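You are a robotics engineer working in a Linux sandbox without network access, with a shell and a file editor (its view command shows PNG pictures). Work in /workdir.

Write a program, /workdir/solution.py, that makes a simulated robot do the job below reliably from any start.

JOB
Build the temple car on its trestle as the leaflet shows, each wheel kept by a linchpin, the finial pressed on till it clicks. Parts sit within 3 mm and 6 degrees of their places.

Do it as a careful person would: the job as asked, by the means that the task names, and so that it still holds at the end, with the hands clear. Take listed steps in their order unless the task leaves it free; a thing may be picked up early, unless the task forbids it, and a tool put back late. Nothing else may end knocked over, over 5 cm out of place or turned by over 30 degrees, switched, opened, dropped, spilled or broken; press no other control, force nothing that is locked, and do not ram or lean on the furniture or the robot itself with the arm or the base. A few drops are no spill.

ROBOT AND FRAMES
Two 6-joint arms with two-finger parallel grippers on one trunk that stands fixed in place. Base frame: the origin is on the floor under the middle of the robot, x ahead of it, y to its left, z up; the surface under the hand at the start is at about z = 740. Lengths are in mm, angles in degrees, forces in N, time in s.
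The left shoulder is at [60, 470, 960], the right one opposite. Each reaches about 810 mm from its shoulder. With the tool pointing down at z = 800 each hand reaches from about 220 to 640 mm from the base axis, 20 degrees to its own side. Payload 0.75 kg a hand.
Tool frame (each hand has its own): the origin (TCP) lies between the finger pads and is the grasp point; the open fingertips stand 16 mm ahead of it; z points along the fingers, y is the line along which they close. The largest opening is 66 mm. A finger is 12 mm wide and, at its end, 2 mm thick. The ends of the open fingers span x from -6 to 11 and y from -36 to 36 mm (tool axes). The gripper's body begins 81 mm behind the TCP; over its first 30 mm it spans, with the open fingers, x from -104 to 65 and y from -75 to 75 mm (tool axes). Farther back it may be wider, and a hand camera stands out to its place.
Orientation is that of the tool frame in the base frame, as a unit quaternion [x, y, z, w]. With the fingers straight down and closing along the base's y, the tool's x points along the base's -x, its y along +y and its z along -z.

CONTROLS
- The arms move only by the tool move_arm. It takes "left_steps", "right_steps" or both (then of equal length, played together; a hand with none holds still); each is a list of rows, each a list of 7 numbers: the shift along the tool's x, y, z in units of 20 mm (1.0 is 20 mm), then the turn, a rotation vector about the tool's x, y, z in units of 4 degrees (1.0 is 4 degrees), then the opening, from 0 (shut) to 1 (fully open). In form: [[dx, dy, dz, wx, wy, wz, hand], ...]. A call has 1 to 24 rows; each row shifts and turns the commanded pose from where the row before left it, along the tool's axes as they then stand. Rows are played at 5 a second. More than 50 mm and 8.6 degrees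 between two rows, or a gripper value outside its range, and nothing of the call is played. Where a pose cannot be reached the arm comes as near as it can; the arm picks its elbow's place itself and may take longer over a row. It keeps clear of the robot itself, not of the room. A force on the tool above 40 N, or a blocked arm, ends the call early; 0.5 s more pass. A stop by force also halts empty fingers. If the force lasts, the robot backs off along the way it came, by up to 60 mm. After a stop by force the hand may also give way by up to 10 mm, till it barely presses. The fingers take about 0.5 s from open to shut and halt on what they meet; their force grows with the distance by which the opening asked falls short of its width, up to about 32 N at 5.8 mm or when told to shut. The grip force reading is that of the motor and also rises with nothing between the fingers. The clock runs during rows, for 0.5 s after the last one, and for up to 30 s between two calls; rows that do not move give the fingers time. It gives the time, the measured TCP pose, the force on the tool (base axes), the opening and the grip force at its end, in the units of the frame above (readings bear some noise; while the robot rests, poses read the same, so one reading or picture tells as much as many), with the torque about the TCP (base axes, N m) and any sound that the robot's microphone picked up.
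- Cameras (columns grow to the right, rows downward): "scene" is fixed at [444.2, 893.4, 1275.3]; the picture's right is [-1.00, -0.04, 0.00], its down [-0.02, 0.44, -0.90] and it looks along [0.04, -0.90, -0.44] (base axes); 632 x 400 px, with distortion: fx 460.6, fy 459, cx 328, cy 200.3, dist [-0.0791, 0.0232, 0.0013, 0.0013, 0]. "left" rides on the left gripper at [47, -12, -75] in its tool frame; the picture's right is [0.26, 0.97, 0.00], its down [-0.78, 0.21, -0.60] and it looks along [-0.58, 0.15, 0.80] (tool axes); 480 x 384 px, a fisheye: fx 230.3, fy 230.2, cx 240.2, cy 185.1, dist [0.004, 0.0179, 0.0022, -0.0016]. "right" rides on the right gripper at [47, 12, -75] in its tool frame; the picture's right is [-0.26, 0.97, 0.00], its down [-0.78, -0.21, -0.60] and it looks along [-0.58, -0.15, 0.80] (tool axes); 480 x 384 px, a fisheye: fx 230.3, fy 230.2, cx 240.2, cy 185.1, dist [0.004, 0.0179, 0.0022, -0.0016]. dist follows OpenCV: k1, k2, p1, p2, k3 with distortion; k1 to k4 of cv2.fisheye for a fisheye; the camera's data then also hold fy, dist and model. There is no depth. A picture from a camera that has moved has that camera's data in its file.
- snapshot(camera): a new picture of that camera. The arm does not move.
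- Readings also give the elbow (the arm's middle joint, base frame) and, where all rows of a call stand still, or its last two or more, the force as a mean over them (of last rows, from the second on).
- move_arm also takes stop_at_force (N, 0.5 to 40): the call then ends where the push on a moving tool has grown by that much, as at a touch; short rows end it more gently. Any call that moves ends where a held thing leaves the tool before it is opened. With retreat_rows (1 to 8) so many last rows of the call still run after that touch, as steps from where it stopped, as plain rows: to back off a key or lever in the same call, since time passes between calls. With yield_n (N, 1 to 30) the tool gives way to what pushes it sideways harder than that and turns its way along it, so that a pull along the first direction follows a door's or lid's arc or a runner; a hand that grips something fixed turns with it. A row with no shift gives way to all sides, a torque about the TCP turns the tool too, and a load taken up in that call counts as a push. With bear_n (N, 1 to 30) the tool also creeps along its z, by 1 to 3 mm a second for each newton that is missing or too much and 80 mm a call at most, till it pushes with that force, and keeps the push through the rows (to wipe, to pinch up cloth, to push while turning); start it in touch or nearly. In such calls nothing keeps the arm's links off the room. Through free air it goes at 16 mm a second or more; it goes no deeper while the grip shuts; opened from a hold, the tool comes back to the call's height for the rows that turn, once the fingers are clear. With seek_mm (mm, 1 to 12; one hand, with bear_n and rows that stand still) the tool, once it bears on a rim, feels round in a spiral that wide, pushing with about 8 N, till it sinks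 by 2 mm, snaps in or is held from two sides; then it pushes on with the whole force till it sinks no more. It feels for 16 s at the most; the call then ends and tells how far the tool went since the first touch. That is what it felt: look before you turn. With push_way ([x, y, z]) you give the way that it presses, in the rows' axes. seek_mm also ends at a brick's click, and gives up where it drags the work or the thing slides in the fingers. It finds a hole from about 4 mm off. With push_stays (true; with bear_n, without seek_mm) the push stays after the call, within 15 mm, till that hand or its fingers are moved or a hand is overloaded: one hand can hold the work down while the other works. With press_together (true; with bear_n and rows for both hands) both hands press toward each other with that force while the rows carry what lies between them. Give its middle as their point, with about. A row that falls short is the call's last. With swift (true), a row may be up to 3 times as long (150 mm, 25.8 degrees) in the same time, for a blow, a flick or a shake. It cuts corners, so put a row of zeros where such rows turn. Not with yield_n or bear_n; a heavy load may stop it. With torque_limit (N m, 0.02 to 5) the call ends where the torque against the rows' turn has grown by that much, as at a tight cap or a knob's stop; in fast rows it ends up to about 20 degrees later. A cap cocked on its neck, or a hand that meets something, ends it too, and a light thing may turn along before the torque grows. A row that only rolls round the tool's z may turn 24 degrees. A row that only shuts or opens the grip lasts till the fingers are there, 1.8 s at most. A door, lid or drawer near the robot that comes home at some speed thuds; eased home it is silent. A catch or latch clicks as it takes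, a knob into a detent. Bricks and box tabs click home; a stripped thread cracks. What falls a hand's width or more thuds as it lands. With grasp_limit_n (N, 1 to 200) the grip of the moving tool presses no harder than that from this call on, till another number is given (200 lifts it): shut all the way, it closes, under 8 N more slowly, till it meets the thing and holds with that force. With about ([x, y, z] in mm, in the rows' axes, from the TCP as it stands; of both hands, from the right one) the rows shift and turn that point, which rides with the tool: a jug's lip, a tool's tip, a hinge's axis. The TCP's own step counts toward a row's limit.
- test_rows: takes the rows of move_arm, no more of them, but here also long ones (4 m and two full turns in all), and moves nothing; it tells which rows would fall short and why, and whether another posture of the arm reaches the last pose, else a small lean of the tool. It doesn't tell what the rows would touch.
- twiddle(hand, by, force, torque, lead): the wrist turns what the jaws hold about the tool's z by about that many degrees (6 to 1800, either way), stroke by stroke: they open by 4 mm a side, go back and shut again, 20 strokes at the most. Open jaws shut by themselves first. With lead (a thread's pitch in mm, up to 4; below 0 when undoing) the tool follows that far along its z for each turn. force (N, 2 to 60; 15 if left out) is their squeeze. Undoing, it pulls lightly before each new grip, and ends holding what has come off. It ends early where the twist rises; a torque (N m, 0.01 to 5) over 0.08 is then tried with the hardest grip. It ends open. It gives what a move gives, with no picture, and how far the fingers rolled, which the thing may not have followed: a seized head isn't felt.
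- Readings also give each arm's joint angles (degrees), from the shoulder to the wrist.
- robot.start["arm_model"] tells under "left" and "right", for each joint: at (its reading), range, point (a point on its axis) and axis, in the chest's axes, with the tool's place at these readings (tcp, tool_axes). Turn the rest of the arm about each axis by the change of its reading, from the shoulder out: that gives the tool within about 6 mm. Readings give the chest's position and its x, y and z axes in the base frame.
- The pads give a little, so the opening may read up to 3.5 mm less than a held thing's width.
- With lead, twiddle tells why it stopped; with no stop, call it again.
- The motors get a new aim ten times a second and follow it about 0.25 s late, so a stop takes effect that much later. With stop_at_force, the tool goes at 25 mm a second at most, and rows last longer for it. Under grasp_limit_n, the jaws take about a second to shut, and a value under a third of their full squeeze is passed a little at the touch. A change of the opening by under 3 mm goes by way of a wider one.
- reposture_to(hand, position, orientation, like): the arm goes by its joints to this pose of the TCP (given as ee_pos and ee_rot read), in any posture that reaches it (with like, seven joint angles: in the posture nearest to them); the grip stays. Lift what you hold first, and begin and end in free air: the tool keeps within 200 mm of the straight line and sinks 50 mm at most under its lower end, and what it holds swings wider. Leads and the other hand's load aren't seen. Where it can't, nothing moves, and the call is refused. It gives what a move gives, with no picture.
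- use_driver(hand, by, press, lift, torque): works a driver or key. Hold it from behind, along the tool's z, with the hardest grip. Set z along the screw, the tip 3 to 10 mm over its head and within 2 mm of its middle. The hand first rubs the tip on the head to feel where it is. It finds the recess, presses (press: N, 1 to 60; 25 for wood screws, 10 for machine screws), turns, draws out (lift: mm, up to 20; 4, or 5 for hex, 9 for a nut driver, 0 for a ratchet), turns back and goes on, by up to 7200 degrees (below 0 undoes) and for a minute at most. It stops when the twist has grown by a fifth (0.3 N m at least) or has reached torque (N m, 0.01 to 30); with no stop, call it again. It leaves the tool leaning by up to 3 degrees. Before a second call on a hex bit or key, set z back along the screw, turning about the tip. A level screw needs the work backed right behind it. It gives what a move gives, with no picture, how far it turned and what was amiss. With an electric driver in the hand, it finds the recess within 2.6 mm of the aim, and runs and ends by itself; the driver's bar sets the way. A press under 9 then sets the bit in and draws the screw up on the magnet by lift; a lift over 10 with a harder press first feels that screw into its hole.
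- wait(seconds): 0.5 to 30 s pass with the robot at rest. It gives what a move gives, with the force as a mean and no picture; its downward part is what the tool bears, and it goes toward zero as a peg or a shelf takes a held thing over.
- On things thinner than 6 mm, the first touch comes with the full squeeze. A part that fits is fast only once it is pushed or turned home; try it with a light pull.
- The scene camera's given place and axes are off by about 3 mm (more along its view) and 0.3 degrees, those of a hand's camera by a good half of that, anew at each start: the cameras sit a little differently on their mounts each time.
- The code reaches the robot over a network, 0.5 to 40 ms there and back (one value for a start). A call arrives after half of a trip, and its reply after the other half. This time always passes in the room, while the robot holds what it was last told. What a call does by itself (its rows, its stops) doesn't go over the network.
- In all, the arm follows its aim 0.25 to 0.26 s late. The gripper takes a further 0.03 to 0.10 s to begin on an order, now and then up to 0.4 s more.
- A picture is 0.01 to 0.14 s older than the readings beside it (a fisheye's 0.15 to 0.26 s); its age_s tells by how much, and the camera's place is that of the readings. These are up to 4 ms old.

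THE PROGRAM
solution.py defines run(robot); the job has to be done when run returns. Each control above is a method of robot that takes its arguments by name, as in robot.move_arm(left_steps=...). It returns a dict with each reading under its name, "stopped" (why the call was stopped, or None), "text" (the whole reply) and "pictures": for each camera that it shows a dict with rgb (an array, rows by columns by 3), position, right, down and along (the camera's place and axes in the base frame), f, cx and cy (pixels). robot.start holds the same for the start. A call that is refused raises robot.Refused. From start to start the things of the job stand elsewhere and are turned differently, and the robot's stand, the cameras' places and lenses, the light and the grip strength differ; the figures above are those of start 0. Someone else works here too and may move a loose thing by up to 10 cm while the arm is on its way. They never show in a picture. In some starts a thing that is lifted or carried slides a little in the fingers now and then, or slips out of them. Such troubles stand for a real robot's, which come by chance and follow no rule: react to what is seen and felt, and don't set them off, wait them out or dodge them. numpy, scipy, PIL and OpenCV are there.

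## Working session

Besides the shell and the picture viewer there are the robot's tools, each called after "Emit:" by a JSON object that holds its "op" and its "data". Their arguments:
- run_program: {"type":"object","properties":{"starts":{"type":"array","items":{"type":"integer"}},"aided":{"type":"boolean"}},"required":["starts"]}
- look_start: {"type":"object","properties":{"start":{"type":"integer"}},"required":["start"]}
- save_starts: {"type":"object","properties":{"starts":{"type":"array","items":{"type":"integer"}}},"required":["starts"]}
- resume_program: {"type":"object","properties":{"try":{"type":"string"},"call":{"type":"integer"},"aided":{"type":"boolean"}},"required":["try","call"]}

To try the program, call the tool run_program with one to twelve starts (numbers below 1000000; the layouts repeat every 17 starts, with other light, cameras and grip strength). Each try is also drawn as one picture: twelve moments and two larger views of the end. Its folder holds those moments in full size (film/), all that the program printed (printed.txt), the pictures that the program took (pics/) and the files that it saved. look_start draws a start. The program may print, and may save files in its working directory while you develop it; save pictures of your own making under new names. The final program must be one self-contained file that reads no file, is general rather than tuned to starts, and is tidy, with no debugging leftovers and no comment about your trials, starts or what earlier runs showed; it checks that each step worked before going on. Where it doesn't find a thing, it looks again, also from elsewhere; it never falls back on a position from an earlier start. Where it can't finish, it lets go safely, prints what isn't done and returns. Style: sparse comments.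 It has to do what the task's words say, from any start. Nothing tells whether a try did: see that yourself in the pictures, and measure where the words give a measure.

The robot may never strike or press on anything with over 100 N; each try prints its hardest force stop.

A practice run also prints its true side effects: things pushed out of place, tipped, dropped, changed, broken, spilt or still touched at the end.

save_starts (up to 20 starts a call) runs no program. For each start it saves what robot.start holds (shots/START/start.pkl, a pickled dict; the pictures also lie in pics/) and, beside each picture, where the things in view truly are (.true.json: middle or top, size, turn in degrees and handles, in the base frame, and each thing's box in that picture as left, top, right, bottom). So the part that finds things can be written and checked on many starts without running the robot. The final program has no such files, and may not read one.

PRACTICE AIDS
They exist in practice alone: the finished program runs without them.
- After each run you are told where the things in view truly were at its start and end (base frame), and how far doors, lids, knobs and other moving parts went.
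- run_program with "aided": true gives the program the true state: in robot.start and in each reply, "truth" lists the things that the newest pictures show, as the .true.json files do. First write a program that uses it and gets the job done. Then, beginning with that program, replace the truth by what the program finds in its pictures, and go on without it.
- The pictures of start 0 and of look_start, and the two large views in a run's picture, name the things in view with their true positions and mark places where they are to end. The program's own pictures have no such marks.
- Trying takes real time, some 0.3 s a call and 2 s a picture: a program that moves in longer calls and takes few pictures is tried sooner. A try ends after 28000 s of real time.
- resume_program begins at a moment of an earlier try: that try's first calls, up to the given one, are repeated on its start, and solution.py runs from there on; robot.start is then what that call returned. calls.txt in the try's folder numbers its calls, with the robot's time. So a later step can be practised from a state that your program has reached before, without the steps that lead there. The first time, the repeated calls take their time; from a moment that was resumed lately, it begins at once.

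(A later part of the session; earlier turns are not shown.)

View /workdir/runs/002_start1/pics/000_scene.png

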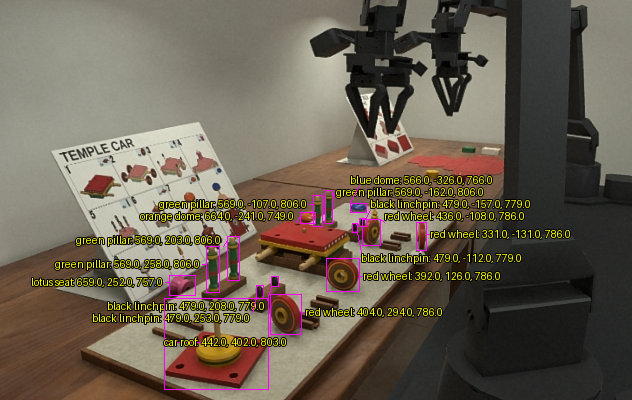

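```bash
cd /workdir && python3 -c "
import json,pickle,glob
for s in range(17):
    seen={}
    for c in ['scene','left','right']:
        t=json.load(open(f'shots/{s}/pics/000_{c}.true.json'))
        for th in t['things']:
            seen[(th['name'],tuple(th['centre']) if 'centre' in th else None)]=th
    d=pickle.load(open(f'shots/{s}/start.pkl','rb'))
    print('START',s,d['pictures']['scene']['position'],d['pictures']['scene']['f'],d['pictures']['scene']['rgb'].shape,d['pictures']['left']['f'],d['pictures']['left']['rgb'].shape,d['left_ee_pos'],d['right_ee_pos'],d['chest position'])
    for k in sorted(seen):
        th=seen[k]
        print('   ',{a:b for a,b in th.items() if a!='box'}.values())
" | sed 's/dict_values//' ; python3 -c "
import cv2,scipy,numpy,PIL;print(cv2.__version__,scipy.__version__,numpy.__version__,PIL.__version__)
import pkgutil;print([m.name for m in pkgutil.iter_modules() if 'site-packages' in str(m.module_finder)])"
```

```text
START 0 [ 444.2  893.4 1275.3] 460.6 (400, 632, 3) 230.3 (384, 480, 3) [351.0, 227.6, 1068.6] [266.3, -114.9, 1074.4] [0.1, 0.1, 959.9]
    (['black linchpin', [479.0, -157.0, 779.0], [12.0, 12.0, 36.0], -90.0, 0, [761.0, 797.0]])
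    (['black linchpin', [479.0, -112.0, 779.0], [12.0, 12.0, 36.0], -90.0, 0, [761.0, 797.0]])
    (['black linchpin', [479.0, 208.0, 779.0], [12.0, 12.0, 36.0], -90.0, 0, [761.0, 797.0]])
    (['black linchpin', [479.0, 253.0, 779.0], [12.0, 12.0, 36.0], -90.0, 0, [761.0, 797.0]])
    (['blue dome', [518.0, -296.0, 766.0], [44.0, 42.0, 17.0], -27.0, 0, [758.0, 775.0]])
    (['car roof', [384.0, 381.0, 803.0], [104.0, 104.0, 91.0], -75.0, 0, [758.0, 849.0]])
    (['green pillar', [569.0, -162.0, 806.0], [18.0, 18.0, 90.0], -90.0, 0, [761.0, 851.0]])
    (['green pillar', [569.0, -107.0, 806.0], [18.0, 18.0, 90.0], -90.0, 0, [761.0, 851.0]])
    (['green pillar', [569.0, 203.0, 806.0], [18.0, 18.0, 90.0], -90.0, 0, [761.0, 851.0]])
    (['green pillar', [569.0, 258.0, 806.0], [18.0, 18.0, 90.0], -90.0, 0, [761.0, 851.0]])
    (['lotus seat', [427.0, 190.0, 782.0], [36.0, 35.0, 48.0], 53.0, 0, [758.0, 806.0]])
    (['orange dome', [302.0, -247.0, 761.0], [54.0, 51.0, 18.0], 121.0, 33, [734.0, 788.0]])
    (['red wheel', [294.0, -151.0, 768.0], [18.0, 57.0, 57.0], 167.0, 0, [740.0, 797.0]])
    (['red wheel', [342.0, 9.0, 786.0], [18.0, 57.0, 57.0], 158.0, 0, [758.0, 815.0]])
    (['red wheel', [379.0, 114.0, 786.0], [18.0, 57.0, 57.0], 145.0, 0, [758.0, 815.0]])
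    (['red wheel', [389.0, 263.0, 786.0], [18.0, 57.0, 57.0], -90.0, 0, [758.0, 815.0]])
START 1 [  34.1  867.6 1154.5] 509.1 (400, 632, 3) 230.3 (384, 480, 3) [310.7, 170.1, 1059.6] [275.4, -91.4, 1065.6] [-0.1, 0.2, 960.0]
    (['black linchpin', [479.0, -157.0, 779.0], [12.0, 12.0, 36.0], -90.0, 0, [761.0, 797.0]])
    (['black linchpin', [479.0, -112.0, 779.0], [12.0, 12.0, 36.0], -90.0, 0, [761.0, 797.0]])
    (['black linchpin', [479.0, 208.0, 779.0], [12.0, 12.0, 36.0], -90.0, 0, [761.0, 797.0]])
    (['black linchpin', [479.0, 253.0, 779.0], [12.0, 12.0, 36.0], -90.0, 0, [761.0, 797.0]])
    (['blue dome', [566.0, -326.0, 766.0], [44.0, 42.0, 17.0], 146.0, 0, [758.0, 775.0]])
    (['car roof', [442.0, 402.0, 803.0], [104.0, 104.0, 91.0], 104.0, 0, [758.0, 849.0]])
    (['green pillar', [569.0, -162.0, 806.0], [18.0, 18.0, 90.0], -90.0, 0, [761.0, 851.0]])
    (['green pillar', [569.0, -107.0, 806.0], [18.0, 18.0, 90.0], -90.0, 0, [761.0, 851.0]])
    (['green pillar', [569.0, 203.0, 806.0], [18.0, 18.0, 90.0], -90.0, 0, [761.0, 851.0]])
    (['green pillar', [569.0, 258.0, 806.0], [18.0, 18.0, 90.0], -90.0, 0, [761.0, 851.0]])
    (['lotus seat', [659.0, 252.0, 757.0], [36.0, 35.0, 48.0], -88.0, 86, [731.0, 784.0]])
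    (['orange dome', [664.0, -241.0, 749.0], [54.0, 51.0, 18.0], 97.0, 0, [740.0, 758.0]])
    (['red wheel', [331.0, -131.0, 786.0], [18.0, 57.0, 57.0], -157.0, 0, [758.0, 815.0]])
    (['red wheel', [392.0, 126.0, 786.0], [18.0, 57.0, 57.0], -83.0, 0, [758.0, 815.0]])
    (['red wheel', [404.0, 294.0, 786.0], [18.0, 57.0, 57.0], -104.0, 0, [758.0, 815.0]])
    (['red wheel', [436.0, -108.0, 786.0], [18.0, 57.0, 57.0], 171.0, 0, [758.0, 815.0]])
START 2 [ 114.7 1011.1 1269.2] 495.1 (400, 632, 3) 230.3 (384, 480, 3) [308.5, 283.5, 1107.4] [287.6, -36.5, 1058.4] [0.1, -0.1, 959.9]
    (['black linchpin', [479.0, -57.0, 779.0], [12.0, 12.0, 36.0], -90.0, 0, [761.0, 797.0]])
    (['black linchpin', [479.0, -12.0, 779.0], [12.0, 12.0, 36.0], -90.0, 0, [761.0, 797.0]])
    (['black linchpin', [479.0, 308.0, 779.0], [12.0, 12.0, 36.0], -90.0, 0, [761.0, 797.0]])
    (['black linchpin', [479.0, 353.0, 779.0], [12.0, 12.0, 36.0], -90.0, 0, [761.0, 797.0]])
    (['blue dome', [417.0, 31.0, 766.0], [44.0, 42.0, 17.0], 60.0, 0, [758.0, 775.0]])
    (['car roof', [544.0, 473.0, 812.0], [104.0, 104.0, 91.0], -90.0, 0, [767.0, 858.0]])
    (['green pillar', [569.0, -62.0, 806.0], [18.0, 18.0, 90.0], -90.0, 0, [761.0, 851.0]])
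    (['green pillar', [569.0, -7.0, 806.0], [18.0, 18.0, 90.0], -90.0, 0, [761.0, 851.0]])
    (['green pillar', [569.0, 303.0, 806.0], [18.0, 18.0, 90.0], -90.0, 0, [761.0, 851.0]])
    (['green pillar', [569.0, 358.0, 806.0], [18.0, 18.0, 90.0], -90.0, 0, [761.0, 851.0]])
    (['lotus seat', [356.0, 320.0, 782.0], [36.0, 35.0, 48.0], 75.0, 0, [758.0, 806.0]])
    (['orange dome', [596.0, -246.0, 767.0], [54.0, 51.0, 18.0], 144.0, 0, [758.0, 776.0]])
    (['red wheel', [321.0, 248.0, 786.0], [18.0, 57.0, 57.0], -173.0, 0, [758.0, 815.0]])
    (['red wheel', [349.0, 42.0, 786.0], [18.0, 57.0, 57.0], -18.0, 0, [758.0, 815.0]])
    (['red wheel', [357.0, -59.0, 787.0], [18.0, 57.0, 57.0], 154.0, 0, [759.0, 815.0]])
    (['red wheel', [361.0, 407.0, 786.0], [18.0, 57.0, 57.0], 7.0, 0, [758.0, 815.0]])
START 3 [  43.5 1175.2 1391.1] 509.1 (400, 632, 3) 230.3 (384, 480, 3) [307.9, 176.3, 1098.1] [272.7, -99.7, 1071.1] [-0.1, 0.2, 960.1]
    (['black linchpin', [479.0, -157.0, 779.0], [12.0, 12.0, 36.0], -90.0, 0, [761.0, 797.0]])
    (['black linchpin', [479.0, -112.0, 779.0], [12.0, 12.0, 36.0], -90.0, 0, [761.0, 797.0]])
    (['black linchpin', [479.0, 208.0, 779.0], [12.0, 12.0, 36.0], -90.0, 0, [761.0, 797.0]])
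    (['black linchpin', [479.0, 253.0, 779.0], [12.0, 12.0, 36.0], -90.0, 0, [761.0, 797.0]])
    (['blue dome', [374.0, -2.0, 766.0], [44.0, 42.0, 17.0], -37.0, 0, [758.0, 775.0]])
    (['car roof', [544.0, 373.0, 812.0], [104.0, 104.0, 91.0], -90.0, 0, [767.0, 858.0]])
    (['green pillar', [569.0, -162.0, 806.0], [18.0, 18.0, 90.0], -90.0, 0, [761.0, 851.0]])
    (['green pillar', [569.0, -107.0, 806.0], [18.0, 18.0, 90.0], -90.0, 0, [761.0, 851.0]])
    (['green pillar', [569.0, 203.0, 806.0], [18.0, 18.0, 90.0], -90.0, 0, [761.0, 851.0]])
    (['green pillar', [569.0, 258.0, 806.0], [18.0, 18.0, 90.0], -90.0, 0, [761.0, 851.0]])
    (['lotus seat', [360.0, 127.0, 782.0], [36.0, 35.0, 48.0], -99.0, 0, [758.0, 806.0]])
    (['orange dome', [625.0, -216.0, 767.0], [54.0, 51.0, 18.0], 9.0, 0, [758.0, 776.0]])
    (['red wheel', [321.0, -167.0, 786.0], [18.0, 57.0, 57.0], 76.0, 0, [758.0, 815.0]])
    (['red wheel', [329.0, 194.0, 786.0], [18.0, 57.0, 57.0], -116.0, 0, [758.0, 815.0]])
    (['red wheel', [349.0, 320.0, 786.0], [18.0, 57.0, 57.0], -42.0, 0, [758.0, 815.0]])
    (['red wheel', [389.0, -76.0, 786.0], [18.0, 57.0, 57.0], -110.0, 0, [758.0, 815.0]])
START 4 [ 185.5  928.5 1184. ] 477.7 (400, 632, 3) 230.3 (384, 480, 3) [322.3, 147.5, 1043.0] [279.6, -76.9, 1067.8] [0.2, 0.0, 960.0]
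    (['black linchpin', [529.0, -157.0, 779.0], [12.0, 12.0, 36.0], -90.0, 0, [761.0, 797.0]])
    (['black linchpin', [529.0, -112.0, 779.0], [12.0, 12.0, 36.0], -90.0, 0, [761.0, 797.0]])
    (['black linchpin', [529.0, 208.0, 779.0], [12.0, 12.0, 36.0], -90.0, 0, [761.0, 797.0]])
    (['black linchpin', [529.0, 253.0, 779.0], [12.0, 12.0, 36.0], -90.0, 0, [761.0, 797.0]])
    (['blue dome', [472.0, -51.0, 766.0], [44.0, 42.0, 17.0], -61.0, 0, [758.0, 775.0]])
    (['car roof', [463.0, 358.0, 803.0], [104.0, 104.0, 91.0], -80.0, 0, [758.0, 849.0]])
    (['green pillar', [619.0, -162.0, 806.0], [18.0, 18.0, 90.0], -90.0, 0, [761.0, 851.0]])
    (['green pillar', [619.0, -107.0, 806.0], [18.0, 18.0, 90.0], -90.0, 0, [761.0, 851.0]])
    (['green pillar', [619.0, 203.0, 806.0], [18.0, 18.0, 90.0], -90.0, 0, [761.0, 851.0]])
    (['green pillar', [619.0, 258.0, 806.0], [18.0, 18.0, 90.0], -90.0, 0, [761.0, 851.0]])
    (['lotus seat', [343.0, 285.0, 764.0], [36.0, 35.0, 48.0], -157.0, 0, [740.0, 788.0]])
    (['orange dome', [369.0, -265.0, 767.0], [54.0, 51.0, 18.0], 178.0, 0, [758.0, 776.0]])
    (['red wheel', [380.0, -109.0, 786.0], [18.0, 57.0, 57.0], 50.0, 0, [758.0, 815.0]])
    (['red wheel', [397.0, -188.0, 786.0], [18.0, 57.0, 57.0], -2.0, 0, [758.0, 815.0]])
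    (['red wheel', [406.0, 127.0, 786.0], [18.0, 57.0, 57.0], 38.0, 0, [758.0, 815.0]])
    (['red wheel', [439.0, 263.0, 786.0], [18.0, 57.0, 57.0], -90.0, 0, [758.0, 815.0]])
START 5 [ 227.   849.2 1194.6] 475.2 (400, 632, 3) 230.3 (384, 480, 3) [333.3, 119.1, 1006.7] [321.4, -149.4, 1063.3] [0.1, 0.1, 960.0]
    (['black linchpin', [479.0, -257.0, 779.0], [12.0, 12.0, 36.0], -90.0, 0, [761.0, 797.0]])
    (['black linchpin', [479.0, -212.0, 779.0], [12.0, 12.0, 36.0], -90.0, 0, [761.0, 797.0]])
    (['black linchpin', [479.0, 108.0, 779.0], [12.0, 12.0, 36.0], -90.0, 0, [761.0, 797.0]])
    (['black linchpin', [479.0, 153.0, 779.0], [12.0, 12.0, 36.0], -90.0, 0, [761.0, 797.0]])
    (['blue dome', [296.0, -138.0, 758.0], [44.0, 42.0, 17.0], 49.0, 30, [735.0, 780.0]])
    (['car roof', [544.0, 273.0, 812.0], [104.0, 104.0, 91.0], -90.0, 0, [767.0, 858.0]])
    (['green pillar', [569.0, -262.0, 806.0], [18.0, 18.0, 90.0], -90.0, 0, [761.0, 851.0]])
    (['green pillar', [569.0, -207.0, 806.0], [18.0, 18.0, 90.0], -90.0, 0, [761.0, 851.0]])
    (['green pillar', [569.0, 103.0, 806.0], [18.0, 18.0, 90.0], -90.0, 0, [761.0, 851.0]])
    (['green pillar', [569.0, 158.0, 806.0], [18.0, 18.0, 90.0], -90.0, 0, [761.0, 851.0]])
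    (['lotus seat', [337.0, 258.0, 782.0], [36.0, 35.0, 48.0], 140.0, 0, [758.0, 806.0]])
    (['orange dome', [529.0, -418.0, 767.0], [54.0, 51.0, 18.0], -68.0, 0, [758.0, 776.0]])
    (['red wheel', [293.0, -312.0, 768.0], [18.0, 57.0, 57.0], 21.0, 0, [740.0, 797.0]])
    (['red wheel', [319.0, -240.0, 786.0], [18.0, 57.0, 57.0], 111.0, 0, [758.0, 815.0]])
    (['red wheel', [333.0, 134.0, 786.0], [18.0, 57.0, 57.0], 86.0, 0, [758.0, 815.0]])
    (['red wheel', [408.0, 8.0, 786.0], [18.0, 57.0, 57.0], -4.0, 0, [758.0, 815.0]])
START 6 [ -13.8 -779.5 1235.2] 438.5 (400, 632, 3) 230.3 (384, 480, 3) [342.4, 90.6, 1006.0] [302.4, -184.6, 1077.7] [0.0, 0.1, 960.0]
    (['black linchpin', [479.0, -257.0, 779.0], [12.0, 12.0, 36.0], -90.0, 0, [761.0, 797.0]])
    (['black linchpin', [479.0, -212.0, 779.0], [12.0, 12.0, 36.0], -90.0, 0, [761.0, 797.0]])
    (['black linchpin', [479.0, 108.0, 779.0], [12.0, 12.0, 36.0], -90.0, 0, [761.0, 797.0]])
    (['black linchpin', [479.0, 153.0, 779.0], [12.0, 12.0, 36.0], -90.0, 0, [761.0, 797.0]])
    (['blue dome', [516.0, -333.0, 766.0], [44.0, 42.0, 17.0], 76.0, 0, [758.0, 775.0]])
    (['car roof', [544.0, 273.0, 812.0], [104.0, 104.0, 91.0], -90.0, 0, [767.0, 858.0]])
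    (['green pillar', [569.0, -262.0, 806.0], [18.0, 18.0, 90.0], -90.0, 0, [761.0, 851.0]])
    (['green pillar', [569.0, -207.0, 806.0], [18.0, 18.0, 90.0], -90.0, 0, [761.0, 851.0]])
    (['green pillar', [569.0, 103.0, 806.0], [18.0, 18.0, 90.0], -90.0, 0, [761.0, 851.0]])
    (['green pillar', [569.0, 158.0, 806.0], [18.0, 18.0, 90.0], -90.0, 0, [761.0, 851.0]])
    (['lotus seat', [535.0, 369.0, 782.0], [36.0, 35.0, 48.0], -178.0, 0, [758.0, 806.0]])
    (['orange dome', [627.0, -233.0, 767.0], [54.0, 51.0, 18.0], -158.0, 0, [758.0, 776.0]])
    (['red wheel', [321.0, 150.0, 786.0], [18.0, 57.0, 57.0], -146.0, 0, [758.0, 815.0]])
    (['red wheel', [348.0, -10.0, 786.0], [18.0, 57.0, 57.0], 164.0, 0, [758.0, 815.0]])
    (['red wheel', [389.0, -267.0, 786.0], [18.0, 57.0, 57.0], -90.0, 0, [758.0, 815.0]])
    (['red wheel', [429.0, -203.0, 786.0], [18.0, 57.0, 57.0], -5.0, 0, [758.0, 815.0]])
START 7 [-290.2 -545.1 1093.7] 509.1 (400, 632, 3) 230.3 (384, 480, 3) [340.9, 243.4, 1054.2] [281.0, -72.3, 1048.9] [0.1, 0.0, 959.9]
    (['black linchpin', [479.0, -107.0, 779.0], [12.0, 12.0, 36.0], -90.0, 0, [761.0, 797.0]])
    (['black linchpin', [479.0, -62.0, 779.0], [12.0, 12.0, 36.0], -90.0, 0, [761.0, 797.0]])
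    (['black linchpin', [479.0, 258.0, 779.0], [12.0, 12.0, 36.0], -90.0, 0, [761.0, 797.0]])
    (['black linchpin', [479.0, 303.0, 779.0], [12.0, 12.0, 36.0], -90.0, 0, [761.0, 797.0]])
    (['blue dome', [305.0, -119.0, 761.0], [44.0, 42.0, 17.0], 27.0, 50, [734.0, 787.0]])
    (['car roof', [544.0, 423.0, 812.0], [104.0, 104.0, 91.0], -90.0, 0, [767.0, 858.0]])
    (['green pillar', [569.0, -112.0, 806.0], [18.0, 18.0, 90.0], -90.0, 0, [761.0, 851.0]])
    (['green pillar', [569.0, -57.0, 806.0], [18.0, 18.0, 90.0], -90.0, 0, [761.0, 851.0]])
    (['green pillar', [569.0, 253.0, 806.0], [18.0, 18.0, 90.0], -90.0, 0, [761.0, 851.0]])
    (['green pillar', [569.0, 308.0, 806.0], [18.0, 18.0, 90.0], -90.0, 0, [761.0, 851.0]])
    (['lotus seat', [358.0, 108.0, 782.0], [36.0, 35.0, 48.0], 91.0, 0, [758.0, 806.0]])
    (['orange dome', [517.0, 7.0, 767.0], [54.0, 51.0, 18.0], 145.0, 0, [758.0, 776.0]])
    (['red wheel', [321.0, 11.0, 786.0], [18.0, 57.0, 57.0], 76.0, 0, [758.0, 815.0]])
    (['red wheel', [331.0, 299.0, 786.0], [18.0, 57.0, 57.0], 111.0, 0, [758.0, 815.0]])
    (['red wheel', [350.0, 156.0, 786.0], [18.0, 57.0, 57.0], -81.0, 0, [758.0, 815.0]])
    (['red wheel', [426.0, -89.0, 786.0], [18.0, 57.0, 57.0], -28.0, 0, [758.0, 815.0]])
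START 8 [   20.  -1121.7  1260.1] 509.1 (400, 632, 3) 230.3 (384, 480, 3) [323.9, 143.2, 1007.3] [325.8, -718.4, 1033.6] [0.1, 0.2, 959.9]
    (['black linchpin', [529.0, -207.0, 779.0], [12.0, 12.0, 36.0], -90.0, 0, [761.0, 797.0]])
    (['black linchpin', [529.0, -162.0, 779.0], [12.0, 12.0, 36.0], -90.0, 0, [761.0, 797.0]])
    (['black linchpin', [529.0, 158.0, 779.0], [12.0, 12.0, 36.0], -90.0, 0, [761.0, 797.0]])
    (['black linchpin', [529.0, 203.0, 779.0], [12.0, 12.0, 36.0], -90.0, 0, [761.0, 797.0]])
    (['blue dome', [666.0, -101.0, 766.0], [44.0, 42.0, 17.0], 21.0, 0, [758.0, 775.0]])
    (['car roof', [594.0, 323.0, 812.0], [104.0, 104.0, 91.0], -90.0, 0, [767.0, 858.0]])
    (['green pillar', [619.0, -212.0, 806.0], [18.0, 18.0, 90.0], -90.0, 0, [761.0, 851.0]])
    (['green pillar', [619.0, -157.0, 806.0], [18.0, 18.0, 90.0], -90.0, 0, [761.0, 851.0]])
    (['green pillar', [619.0, 153.0, 806.0], [18.0, 18.0, 90.0], -90.0, 0, [761.0, 851.0]])
    (['green pillar', [619.0, 208.0, 806.0], [18.0, 18.0, 90.0], -90.0, 0, [761.0, 851.0]])
    (['lotus seat', [396.0, 52.0, 782.0], [36.0, 35.0, 48.0], 130.0, 0, [758.0, 806.0]])
    (['orange dome', [569.0, -368.0, 767.0], [54.0, 51.0, 18.0], -127.0, 0, [758.0, 776.0]])
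    (['red wheel', [366.0, -219.0, 786.0], [18.0, 57.0, 57.0], -29.0, 0, [758.0, 815.0]])
    (['red wheel', [377.0, 138.0, 786.0], [18.0, 57.0, 57.0], 72.0, 0, [758.0, 815.0]])
    (['red wheel', [405.0, 316.0, 786.0], [18.0, 57.0, 57.0], -60.0, 0, [758.0, 815.0]])
    (['red wheel', [435.0, -65.0, 786.0], [18.0, 57.0, 57.0], 107.0, 0, [758.0, 815.0]])
START 9 [ 191.3  857.9 1179.8] 496.4 (400, 632, 3) 230.3 (384, 480, 3) [315.5, 161.7, 1100.9] [339.9, -98.7, 1006.1] [0.1, 0.0, 959.9]
    (['black linchpin', [479.0, -257.0, 779.0], [12.0, 12.0, 36.0], -90.0, 0, [761.0, 797.0]])
    (['black linchpin', [479.0, -212.0, 779.0], [12.0, 12.0, 36.0], -90.0, 0, [761.0, 797.0]])
    (['black linchpin', [479.0, 108.0, 779.0], [12.0, 12.0, 36.0], -90.0, 0, [761.0, 797.0]])
    (['black linchpin', [479.0, 153.0, 779.0], [12.0, 12.0, 36.0], -90.0, 0, [761.0, 797.0]])
    (['blue dome', [296.0, -150.0, 757.0], [44.0, 42.0, 17.0], -63.0, 29, [736.0, 779.0]])
    (['car roof', [544.0, 273.0, 812.0], [104.0, 104.0, 91.0], -90.0, 0, [767.0, 858.0]])
    (['green pillar', [569.0, -262.0, 806.0], [18.0, 18.0, 90.0], -90.0, 0, [761.0, 851.0]])
    (['green pillar', [569.0, -207.0, 806.0], [18.0, 18.0, 90.0], -90.0, 0, [761.0, 851.0]])
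    (['green pillar', [569.0, 103.0, 806.0], [18.0, 18.0, 90.0], -90.0, 0, [761.0, 851.0]])
    (['green pillar', [569.0, 158.0, 806.0], [18.0, 18.0, 90.0], -90.0, 0, [761.0, 851.0]])
    (['lotus seat', [383.0, 298.0, 782.0], [36.0, 35.0, 48.0], 136.0, 0, [758.0, 806.0]])
    (['orange dome', [466.0, -414.0, 767.0], [54.0, 51.0, 18.0], 151.0, 0, [758.0, 776.0]])
    (['red wheel', [331.0, -308.0, 786.0], [18.0, 57.0, 57.0], 35.0, 0, [758.0, 815.0]])
    (['red wheel', [358.0, -195.0, 786.0], [18.0, 57.0, 57.0], -27.0, 0, [758.0, 815.0]])
    (['red wheel', [362.0, 184.0, 786.0], [18.0, 57.0, 57.0], 104.0, 0, [758.0, 815.0]])
    (['red wheel', [375.0, 36.0, 786.0], [18.0, 57.0, 57.0], 85.0, 0, [758.0, 815.0]])
START 10 [-129.6 1201.4 1247.3] 509.1 (400, 632, 3) 230.3 (384, 480, 3) [333.8, 252.9, 1062.8] [285.1, -53.5, 1083.2] [0.0, 0.1, 960.1]
    (['black linchpin', [479.0, -157.0, 779.0], [12.0, 12.0, 36.0], -90.0, 0, [761.0, 797.0]])
    (['black linchpin', [479.0, -112.0, 779.0], [12.0, 12.0, 36.0], -90.0, 0, [761.0, 797.0]])
    (['black linchpin', [479.0, 208.0, 779.0], [12.0, 12.0, 36.0], -90.0, 0, [761.0, 797.0]])
    (['black linchpin', [479.0, 253.0, 779.0], [12.0, 12.0, 36.0], -90.0, 0, [761.0, 797.0]])
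    (['blue dome', [643.0, -192.0, 761.0], [44.0, 42.0, 17.0], 47.0, 45, [734.0, 788.0]])
    (['car roof', [544.0, 373.0, 812.0], [104.0, 104.0, 91.0], -90.0, 0, [767.0, 858.0]])
    (['green pillar', [569.0, -162.0, 806.0], [18.0, 18.0, 90.0], -90.0, 0, [761.0, 851.0]])
    (['green pillar', [569.0, -107.0, 806.0], [18.0, 18.0, 90.0], -90.0, 0, [761.0, 851.0]])
    (['green pillar', [569.0, 203.0, 806.0], [18.0, 18.0, 90.0], -90.0, 0, [761.0, 851.0]])
    (['green pillar', [569.0, 258.0, 806.0], [18.0, 18.0, 90.0], -90.0, 0, [761.0, 851.0]])
    (['lotus seat', [629.0, 245.0, 782.0], [36.0, 35.0, 48.0], 137.0, 0, [758.0, 806.0]])
    (['orange dome', [643.0, -334.0, 763.0], [54.0, 51.0, 18.0], -129.0, 37, [733.0, 792.0]])
    (['red wheel', [331.0, 149.0, 786.0], [18.0, 57.0, 57.0], -69.0, 0, [758.0, 815.0]])
    (['red wheel', [371.0, -12.0, 786.0], [18.0, 57.0, 57.0], -62.0, 0, [758.0, 815.0]])
    (['red wheel', [389.0, -135.0, 786.0], [18.0, 57.0, 57.0], 121.0, 0, [758.0, 815.0]])
    (['red wheel', [412.0, 301.0, 786.0], [18.0, 57.0, 57.0], 100.0, 0, [758.0, 815.0]])
START 11 [ 251.1 -824.9 1212.4] 459.3 (400, 632, 3) 230.3 (384, 480, 3) [289.0, 204.9, 1105.7] [349.7, -53.5, 1031.9] [0.0, -0.2, 959.9]
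    (['black linchpin', [479.0, -157.0, 779.0], [12.0, 12.0, 36.0], -90.0, 0, [761.0, 797.0]])
    (['black linchpin', [479.0, -112.0, 779.0], [12.0, 12.0, 36.0], -90.0, 0, [761.0, 797.0]])
    (['black linchpin', [479.0, 208.0, 779.0], [12.0, 12.0, 36.0], -90.0, 0, [761.0, 797.0]])
    (['black linchpin', [479.0, 253.0, 779.0], [12.0, 12.0, 36.0], -90.0, 0, [761.0, 797.0]])
    (['blue dome', [662.0, -286.0, 748.0], [44.0, 42.0, 17.0], -137.0, 0, [740.0, 757.0]])
    (['car roof', [372.0, 396.0, 803.0], [104.0, 104.0, 91.0], -118.0, 0, [758.0, 849.0]])
    (['green pillar', [569.0, -162.0, 806.0], [18.0, 18.0, 90.0], -90.0, 0, [761.0, 851.0]])
    (['green pillar', [569.0, -107.0, 806.0], [18.0, 18.0, 90.0], -90.0, 0, [761.0, 851.0]])
    (['green pillar', [569.0, 203.0, 806.0], [18.0, 18.0, 90.0], -90.0, 0, [761.0, 851.0]])
    (['green pillar', [569.0, 258.0, 806.0], [18.0, 18.0, 90.0], -90.0, 0, [761.0, 851.0]])
    (['lotus seat', [658.0, 211.0, 757.0], [36.0, 35.0, 48.0], -90.0, 87, [738.0, 776.0]])
    (['orange dome', [304.0, -181.0, 762.0], [54.0, 51.0, 18.0], 121.0, 36, [733.0, 791.0]])
    (['red wheel', [319.0, 228.0, 786.0], [18.0, 57.0, 57.0], -160.0, 0, [758.0, 815.0]])
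    (['red wheel', [368.0, 113.0, 786.0], [18.0, 57.0, 57.0], -106.0, 0, [758.0, 815.0]])
    (['red wheel', [389.0, -102.0, 786.0], [18.0, 57.0, 57.0], -90.0, 0, [758.0, 815.0]])
    (['red wheel', [419.0, -135.0, 786.0], [18.0, 57.0, 57.0], 92.0, 0, [758.0, 815.0]])
START 12 [ 317.3  887.9 1311.9] 436.0 (400, 632, 3) 230.3 (384, 480, 3) [292.2, 201.0, 1136.3] [283.7, -60.6, 1047.6] [0.0, 0.1, 960.0]
    (['black linchpin', [479.0, -157.0, 779.0], [12.0, 12.0, 36.0], -90.0, 0, [761.0, 797.0]])
    (['black linchpin', [479.0, -112.0, 779.0], [12.0, 12.0, 36.0], -90.0, 0, [761.0, 797.0]])
    (['black linchpin', [479.0, 208.0, 779.0], [12.0, 12.0, 36.0], -90.0, 0, [761.0, 797.0]])
    (['black linchpin', [479.0, 253.0, 779.0], [12.0, 12.0, 36.0], -90.0, 0, [761.0, 797.0]])
    (['blue dome', [452.0, -391.0, 760.0], [44.0, 42.0, 17.0], -64.0, 46, [735.0, 786.0]])
    (['car roof', [356.0, 359.0, 803.0], [104.0, 104.0, 91.0], -93.0, 0, [758.0, 849.0]])
    (['green pillar', [569.0, -162.0, 806.0], [18.0, 18.0, 90.0], -90.0, 0, [761.0, 851.0]])
    (['green pillar', [569.0, -107.0, 806.0], [18.0, 18.0, 90.0], -90.0, 0, [761.0, 851.0]])
    (['green pillar', [569.0, 203.0, 806.0], [18.0, 18.0, 90.0], -90.0, 0, [761.0, 851.0]])
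    (['green pillar', [569.0, 258.0, 806.0], [18.0, 18.0, 90.0], -90.0, 0, [761.0, 851.0]])
    (['lotus seat', [459.0, 428.0, 782.0], [36.0, 35.0, 48.0], -97.0, 0, [758.0, 806.0]])
    (['orange dome', [505.0, -230.0, 767.0], [54.0, 51.0, 18.0], 89.0, 0, [758.0, 776.0]])
    (['red wheel', [324.0, 237.0, 786.0], [18.0, 57.0, 57.0], 2.0, 0, [758.0, 815.0]])
    (['red wheel', [356.0, -157.0, 786.0], [18.0, 57.0, 57.0], 1.0, 0, [758.0, 815.0]])
    (['red wheel', [356.0, -36.0, 786.0], [18.0, 57.0, 57.0], 166.0, 0, [758.0, 815.0]])
    (['red wheel', [400.0, 79.0, 786.0], [18.0, 57.0, 57.0], -3.0, 0, [758.0, 815.0]])
START 13 [ 167.7 -871.1 1150. ] 497.9 (400, 632, 3) 230.3 (384, 480, 3) [345.1, 289.6, 1065.7] [351.0, -43.9, 1004.7] [-0.3, 0.0, 960.0]
    (['black linchpin', [479.0, -157.0, 779.0], [12.0, 12.0, 36.0], -90.0, 0, [761.0, 797.0]])
    (['black linchpin', [479.0, -112.0, 779.0], [12.0, 12.0, 36.0], -90.0, 0, [761.0, 797.0]])
    (['black linchpin', [479.0, 208.0, 779.0], [12.0, 12.0, 36.0], -90.0, 0, [761.0, 797.0]])
    (['black linchpin', [479.0, 253.0, 779.0], [12.0, 12.0, 36.0], -90.0, 0, [761.0, 797.0]])
    (['blue dome', [545.0, -354.0, 766.0], [44.0, 42.0, 17.0], 174.0, 0, [758.0, 775.0]])
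    (['car roof', [544.0, 373.0, 812.0], [104.0, 104.0, 91.0], -90.0, 0, [767.0, 858.0]])
    (['green pillar', [569.0, -162.0, 806.0], [18.0, 18.0, 90.0], -90.0, 0, [761.0, 851.0]])
    (['green pillar', [569.0, -107.0, 806.0], [18.0, 18.0, 90.0], -90.0, 0, [761.0, 851.0]])
    (['green pillar', [569.0, 203.0, 806.0], [18.0, 18.0, 90.0], -90.0, 0, [761.0, 851.0]])
    (['green pillar', [569.0, 258.0, 806.0], [18.0, 18.0, 90.0], -90.0, 0, [761.0, 851.0]])
    (['lotus seat', [391.0, 418.0, 782.0], [36.0, 35.0, 48.0], -165.0, 0, [758.0, 806.0]])
    (['orange dome', [563.0, -48.0, 767.0], [54.0, 51.0, 18.0], -93.0, 0, [758.0, 776.0]])
    (['red wheel', [332.0, 274.0, 786.0], [18.0, 57.0, 57.0], 180.0, 0, [758.0, 815.0]])
    (['red wheel', [343.0, 9.0, 786.0], [18.0, 57.0, 57.0], -109.0, 0, [758.0, 815.0]])
    (['red wheel', [356.0, 141.0, 786.0], [18.0, 57.0, 57.0], 167.0, 0, [758.0, 815.0]])
    (['red wheel', [389.0, -167.0, 786.0], [18.0, 57.0, 57.0], -90.0, 0, [758.0, 815.0]])
START 14 [-102.4 1119.7 1423.8] 509.1 (400, 632, 3) 230.3 (384, 480, 3) [326.3, 139.4, 1035.6] [342.1, -91.6, 1006.3] [0.2, -0.1, 959.9]
    (['black linchpin', [479.0, -157.0, 779.0], [12.0, 12.0, 36.0], -90.0, 0, [761.0, 797.0]])
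    (['black linchpin', [479.0, -112.0, 779.0], [12.0, 12.0, 36.0], -90.0, 0, [761.0, 797.0]])
    (['black linchpin', [479.0, 208.0, 779.0], [12.0, 12.0, 36.0], -90.0, 0, [761.0, 797.0]])
    (['black linchpin', [479.0, 253.0, 779.0], [12.0, 12.0, 36.0], -90.0, 0, [761.0, 797.0]])
    (['blue dome', [375.0, -317.0, 766.0], [44.0, 42.0, 17.0], 162.0, 0, [758.0, 775.0]])
    (['car roof', [544.0, 373.0, 812.0], [104.0, 104.0, 91.0], -90.0, 0, [767.0, 858.0]])
    (['green pillar', [569.0, -162.0, 806.0], [18.0, 18.0, 90.0], -90.0, 0, [761.0, 851.0]])
    (['green pillar', [569.0, -107.0, 806.0], [18.0, 18.0, 90.0], -90.0, 0, [761.0, 851.0]])
    (['green pillar', [569.0, 203.0, 806.0], [18.0, 18.0, 90.0], -90.0, 0, [761.0, 851.0]])
    (['green pillar', [569.0, 258.0, 806.0], [18.0, 18.0, 90.0], -90.0, 0, [761.0, 851.0]])
    (['lotus seat', [395.0, 113.0, 782.0], [36.0, 35.0, 48.0], 151.0, 0, [758.0, 806.0]])
    (['orange dome', [327.0, -67.0, 767.0], [54.0, 51.0, 18.0], 173.0, 0, [758.0, 776.0]])
    (['red wheel', [316.0, 236.0, 786.0], [18.0, 57.0, 57.0], -52.0, 0, [758.0, 815.0]])
    (['red wheel', [322.0, 120.0, 786.0], [18.0, 57.0, 57.0], -175.0, 0, [758.0, 815.0]])
    (['red wheel', [415.0, -87.0, 786.0], [18.0, 57.0, 57.0], -155.0, 0, [758.0, 815.0]])
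    (['red wheel', [433.0, -176.0, 786.0], [18.0, 57.0, 57.0], 136.0, 0, [758.0, 815.0]])
START 15 [   39.4 -1103.4  1422.5] 509.1 (400, 632, 3) 230.3 (384, 480, 3) [307.9, 176.6, 1111.8] [330.7, -127.2, 1006.7] [-0.0, -0.0, 959.9]
    (['black linchpin', [479.0, -157.0, 779.0], [12.0, 12.0, 36.0], -90.0, 0, [761.0, 797.0]])
    (['black linchpin', [479.0, -112.0, 779.0], [12.0, 12.0, 36.0], -90.0, 0, [761.0, 797.0]])
    (['black linchpin', [479.0, 208.0, 779.0], [12.0, 12.0, 36.0], -90.0, 0, [761.0, 797.0]])
    (['black linchpin', [479.0, 253.0, 779.0], [12.0, 12.0, 36.0], -90.0, 0, [761.0, 797.0]])
    (['blue dome', [405.0, -338.0, 766.0], [44.0, 42.0, 17.0], 21.0, 0, [758.0, 775.0]])
    (['car roof', [431.0, 402.0, 803.0], [104.0, 104.0, 91.0], -98.0, 0, [758.0, 849.0]])
    (['green pillar', [569.0, -162.0, 806.0], [18.0, 18.0, 90.0], -90.0, 0, [761.0, 851.0]])
    (['green pillar', [569.0, -107.0, 806.0], [18.0, 18.0, 90.0], -90.0, 0, [761.0, 851.0]])
    (['green pillar', [569.0, 203.0, 806.0], [18.0, 18.0, 90.0], -90.0, 0, [761.0, 851.0]])
    (['green pillar', [569.0, 258.0, 806.0], [18.0, 18.0, 90.0], -90.0, 0, [761.0, 851.0]])
    (['lotus seat', [382.0, 293.0, 782.0], [36.0, 35.0, 48.0], -109.0, 0, [758.0, 806.0]])
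    (['orange dome', [522.0, -348.0, 767.0], [54.0, 51.0, 18.0], -52.0, 0, [758.0, 776.0]])
    (['red wheel', [316.0, -115.0, 786.0], [18.0, 57.0, 57.0], -161.0, 0, [758.0, 815.0]])
    (['red wheel', [319.0, 240.0, 786.0], [18.0, 57.0, 57.0], 34.0, 0, [758.0, 815.0]])
    (['red wheel', [324.0, -182.0, 786.0], [18.0, 57.0, 57.0], 103.0, 0, [758.0, 815.0]])
    (['red wheel', [345.0, 77.0, 786.0], [18.0, 57.0, 57.0], 131.0, 0, [758.0, 815.0]])
START 16 [ 282.4 -771.  1233.7] 432.9 (400, 632, 3) 230.3 (384, 480, 3) [304.9, 181.3, 1100.8] [346.5, -72.9, 1006.2] [0.1, -0.1, 960.0]
    (['black linchpin', [479.0, -107.0, 779.0], [12.0, 12.0, 36.0], -90.0, 0, [761.0, 797.0]])
    (['black linchpin', [479.0, -62.0, 779.0], [12.0, 12.0, 36.0], -90.0, 0, [761.0, 797.0]])
    (['black linchpin', [479.0, 258.0, 779.0], [12.0, 12.0, 36.0], -90.0, 0, [761.0, 797.0]])
    (['black linchpin', [479.0, 303.0, 779.0], [12.0, 12.0, 36.0], -90.0, 0, [761.0, 797.0]])
    (['blue dome', [318.0, -200.0, 766.0], [44.0, 42.0, 17.0], 152.0, 0, [758.0, 775.0]])
    (['car roof', [544.0, 423.0, 812.0], [104.0, 104.0, 91.0], -90.0, 0, [767.0, 858.0]])
    (['green pillar', [569.0, -112.0, 806.0], [18.0, 18.0, 90.0], -90.0, 0, [761.0, 851.0]])
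    (['green pillar', [569.0, -57.0, 806.0], [18.0, 18.0, 90.0], -90.0, 0, [761.0, 851.0]])
    (['green pillar', [569.0, 253.0, 806.0], [18.0, 18.0, 90.0], -90.0, 0, [761.0, 851.0]])
    (['green pillar', [569.0, 308.0, 806.0], [18.0, 18.0, 90.0], -90.0, 0, [761.0, 851.0]])
    (['lotus seat', [321.0, 182.0, 782.0], [36.0, 35.0, 48.0], -64.0, 0, [758.0, 806.0]])
    (['orange dome', [361.0, 41.0, 767.0], [54.0, 51.0, 18.0], 180.0, 0, [758.0, 776.0]])
    (['red wheel', [340.0, 303.0, 786.0], [18.0, 57.0, 57.0], -171.0, 0, [758.0, 815.0]])
    (['red wheel', [380.0, -218.0, 786.0], [18.0, 57.0, 57.0], -5.0, 0, [758.0, 815.0]])
    (['red wheel', [393.0, 152.0, 786.0], [18.0, 57.0, 57.0], 34.0, 0, [758.0, 815.0]])
    (['red wheel', [424.0, -54.0, 786.0], [18.0, 57.0, 57.0], 147.0, 0, [758.0, 815.0]])
4.12.0 1.16.1 2.3.5 12.3.0
['OpenGL', 'PIL', 'absl', 'etils', 'fsspec', 'glfw', 'importlib_resources', 'mujoco', 'numpy', 'scipy', 'typing_extensions', 'zipp']
```

```bash
cd /workdir && mkdir -p tmp && python3 -c "
import pickle,numpy as np
from PIL import Image
ims=[pickle.load(open(f'shots/{s}/start.pkl','rb'))['pictures']['scene']['rgb'] for s in range(17)]
for k in range(3):
    W=Image.new('RGB',(632*3,400*2))
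    for i,im in enumerate(ims[k*6:k*6+6]):
        W.paste(Image.fromarray(im),((i%3)*632,(i//3)*400))
    W.save(f'tmp/scenes{k}.png')
"
```

```text
(no output)
```

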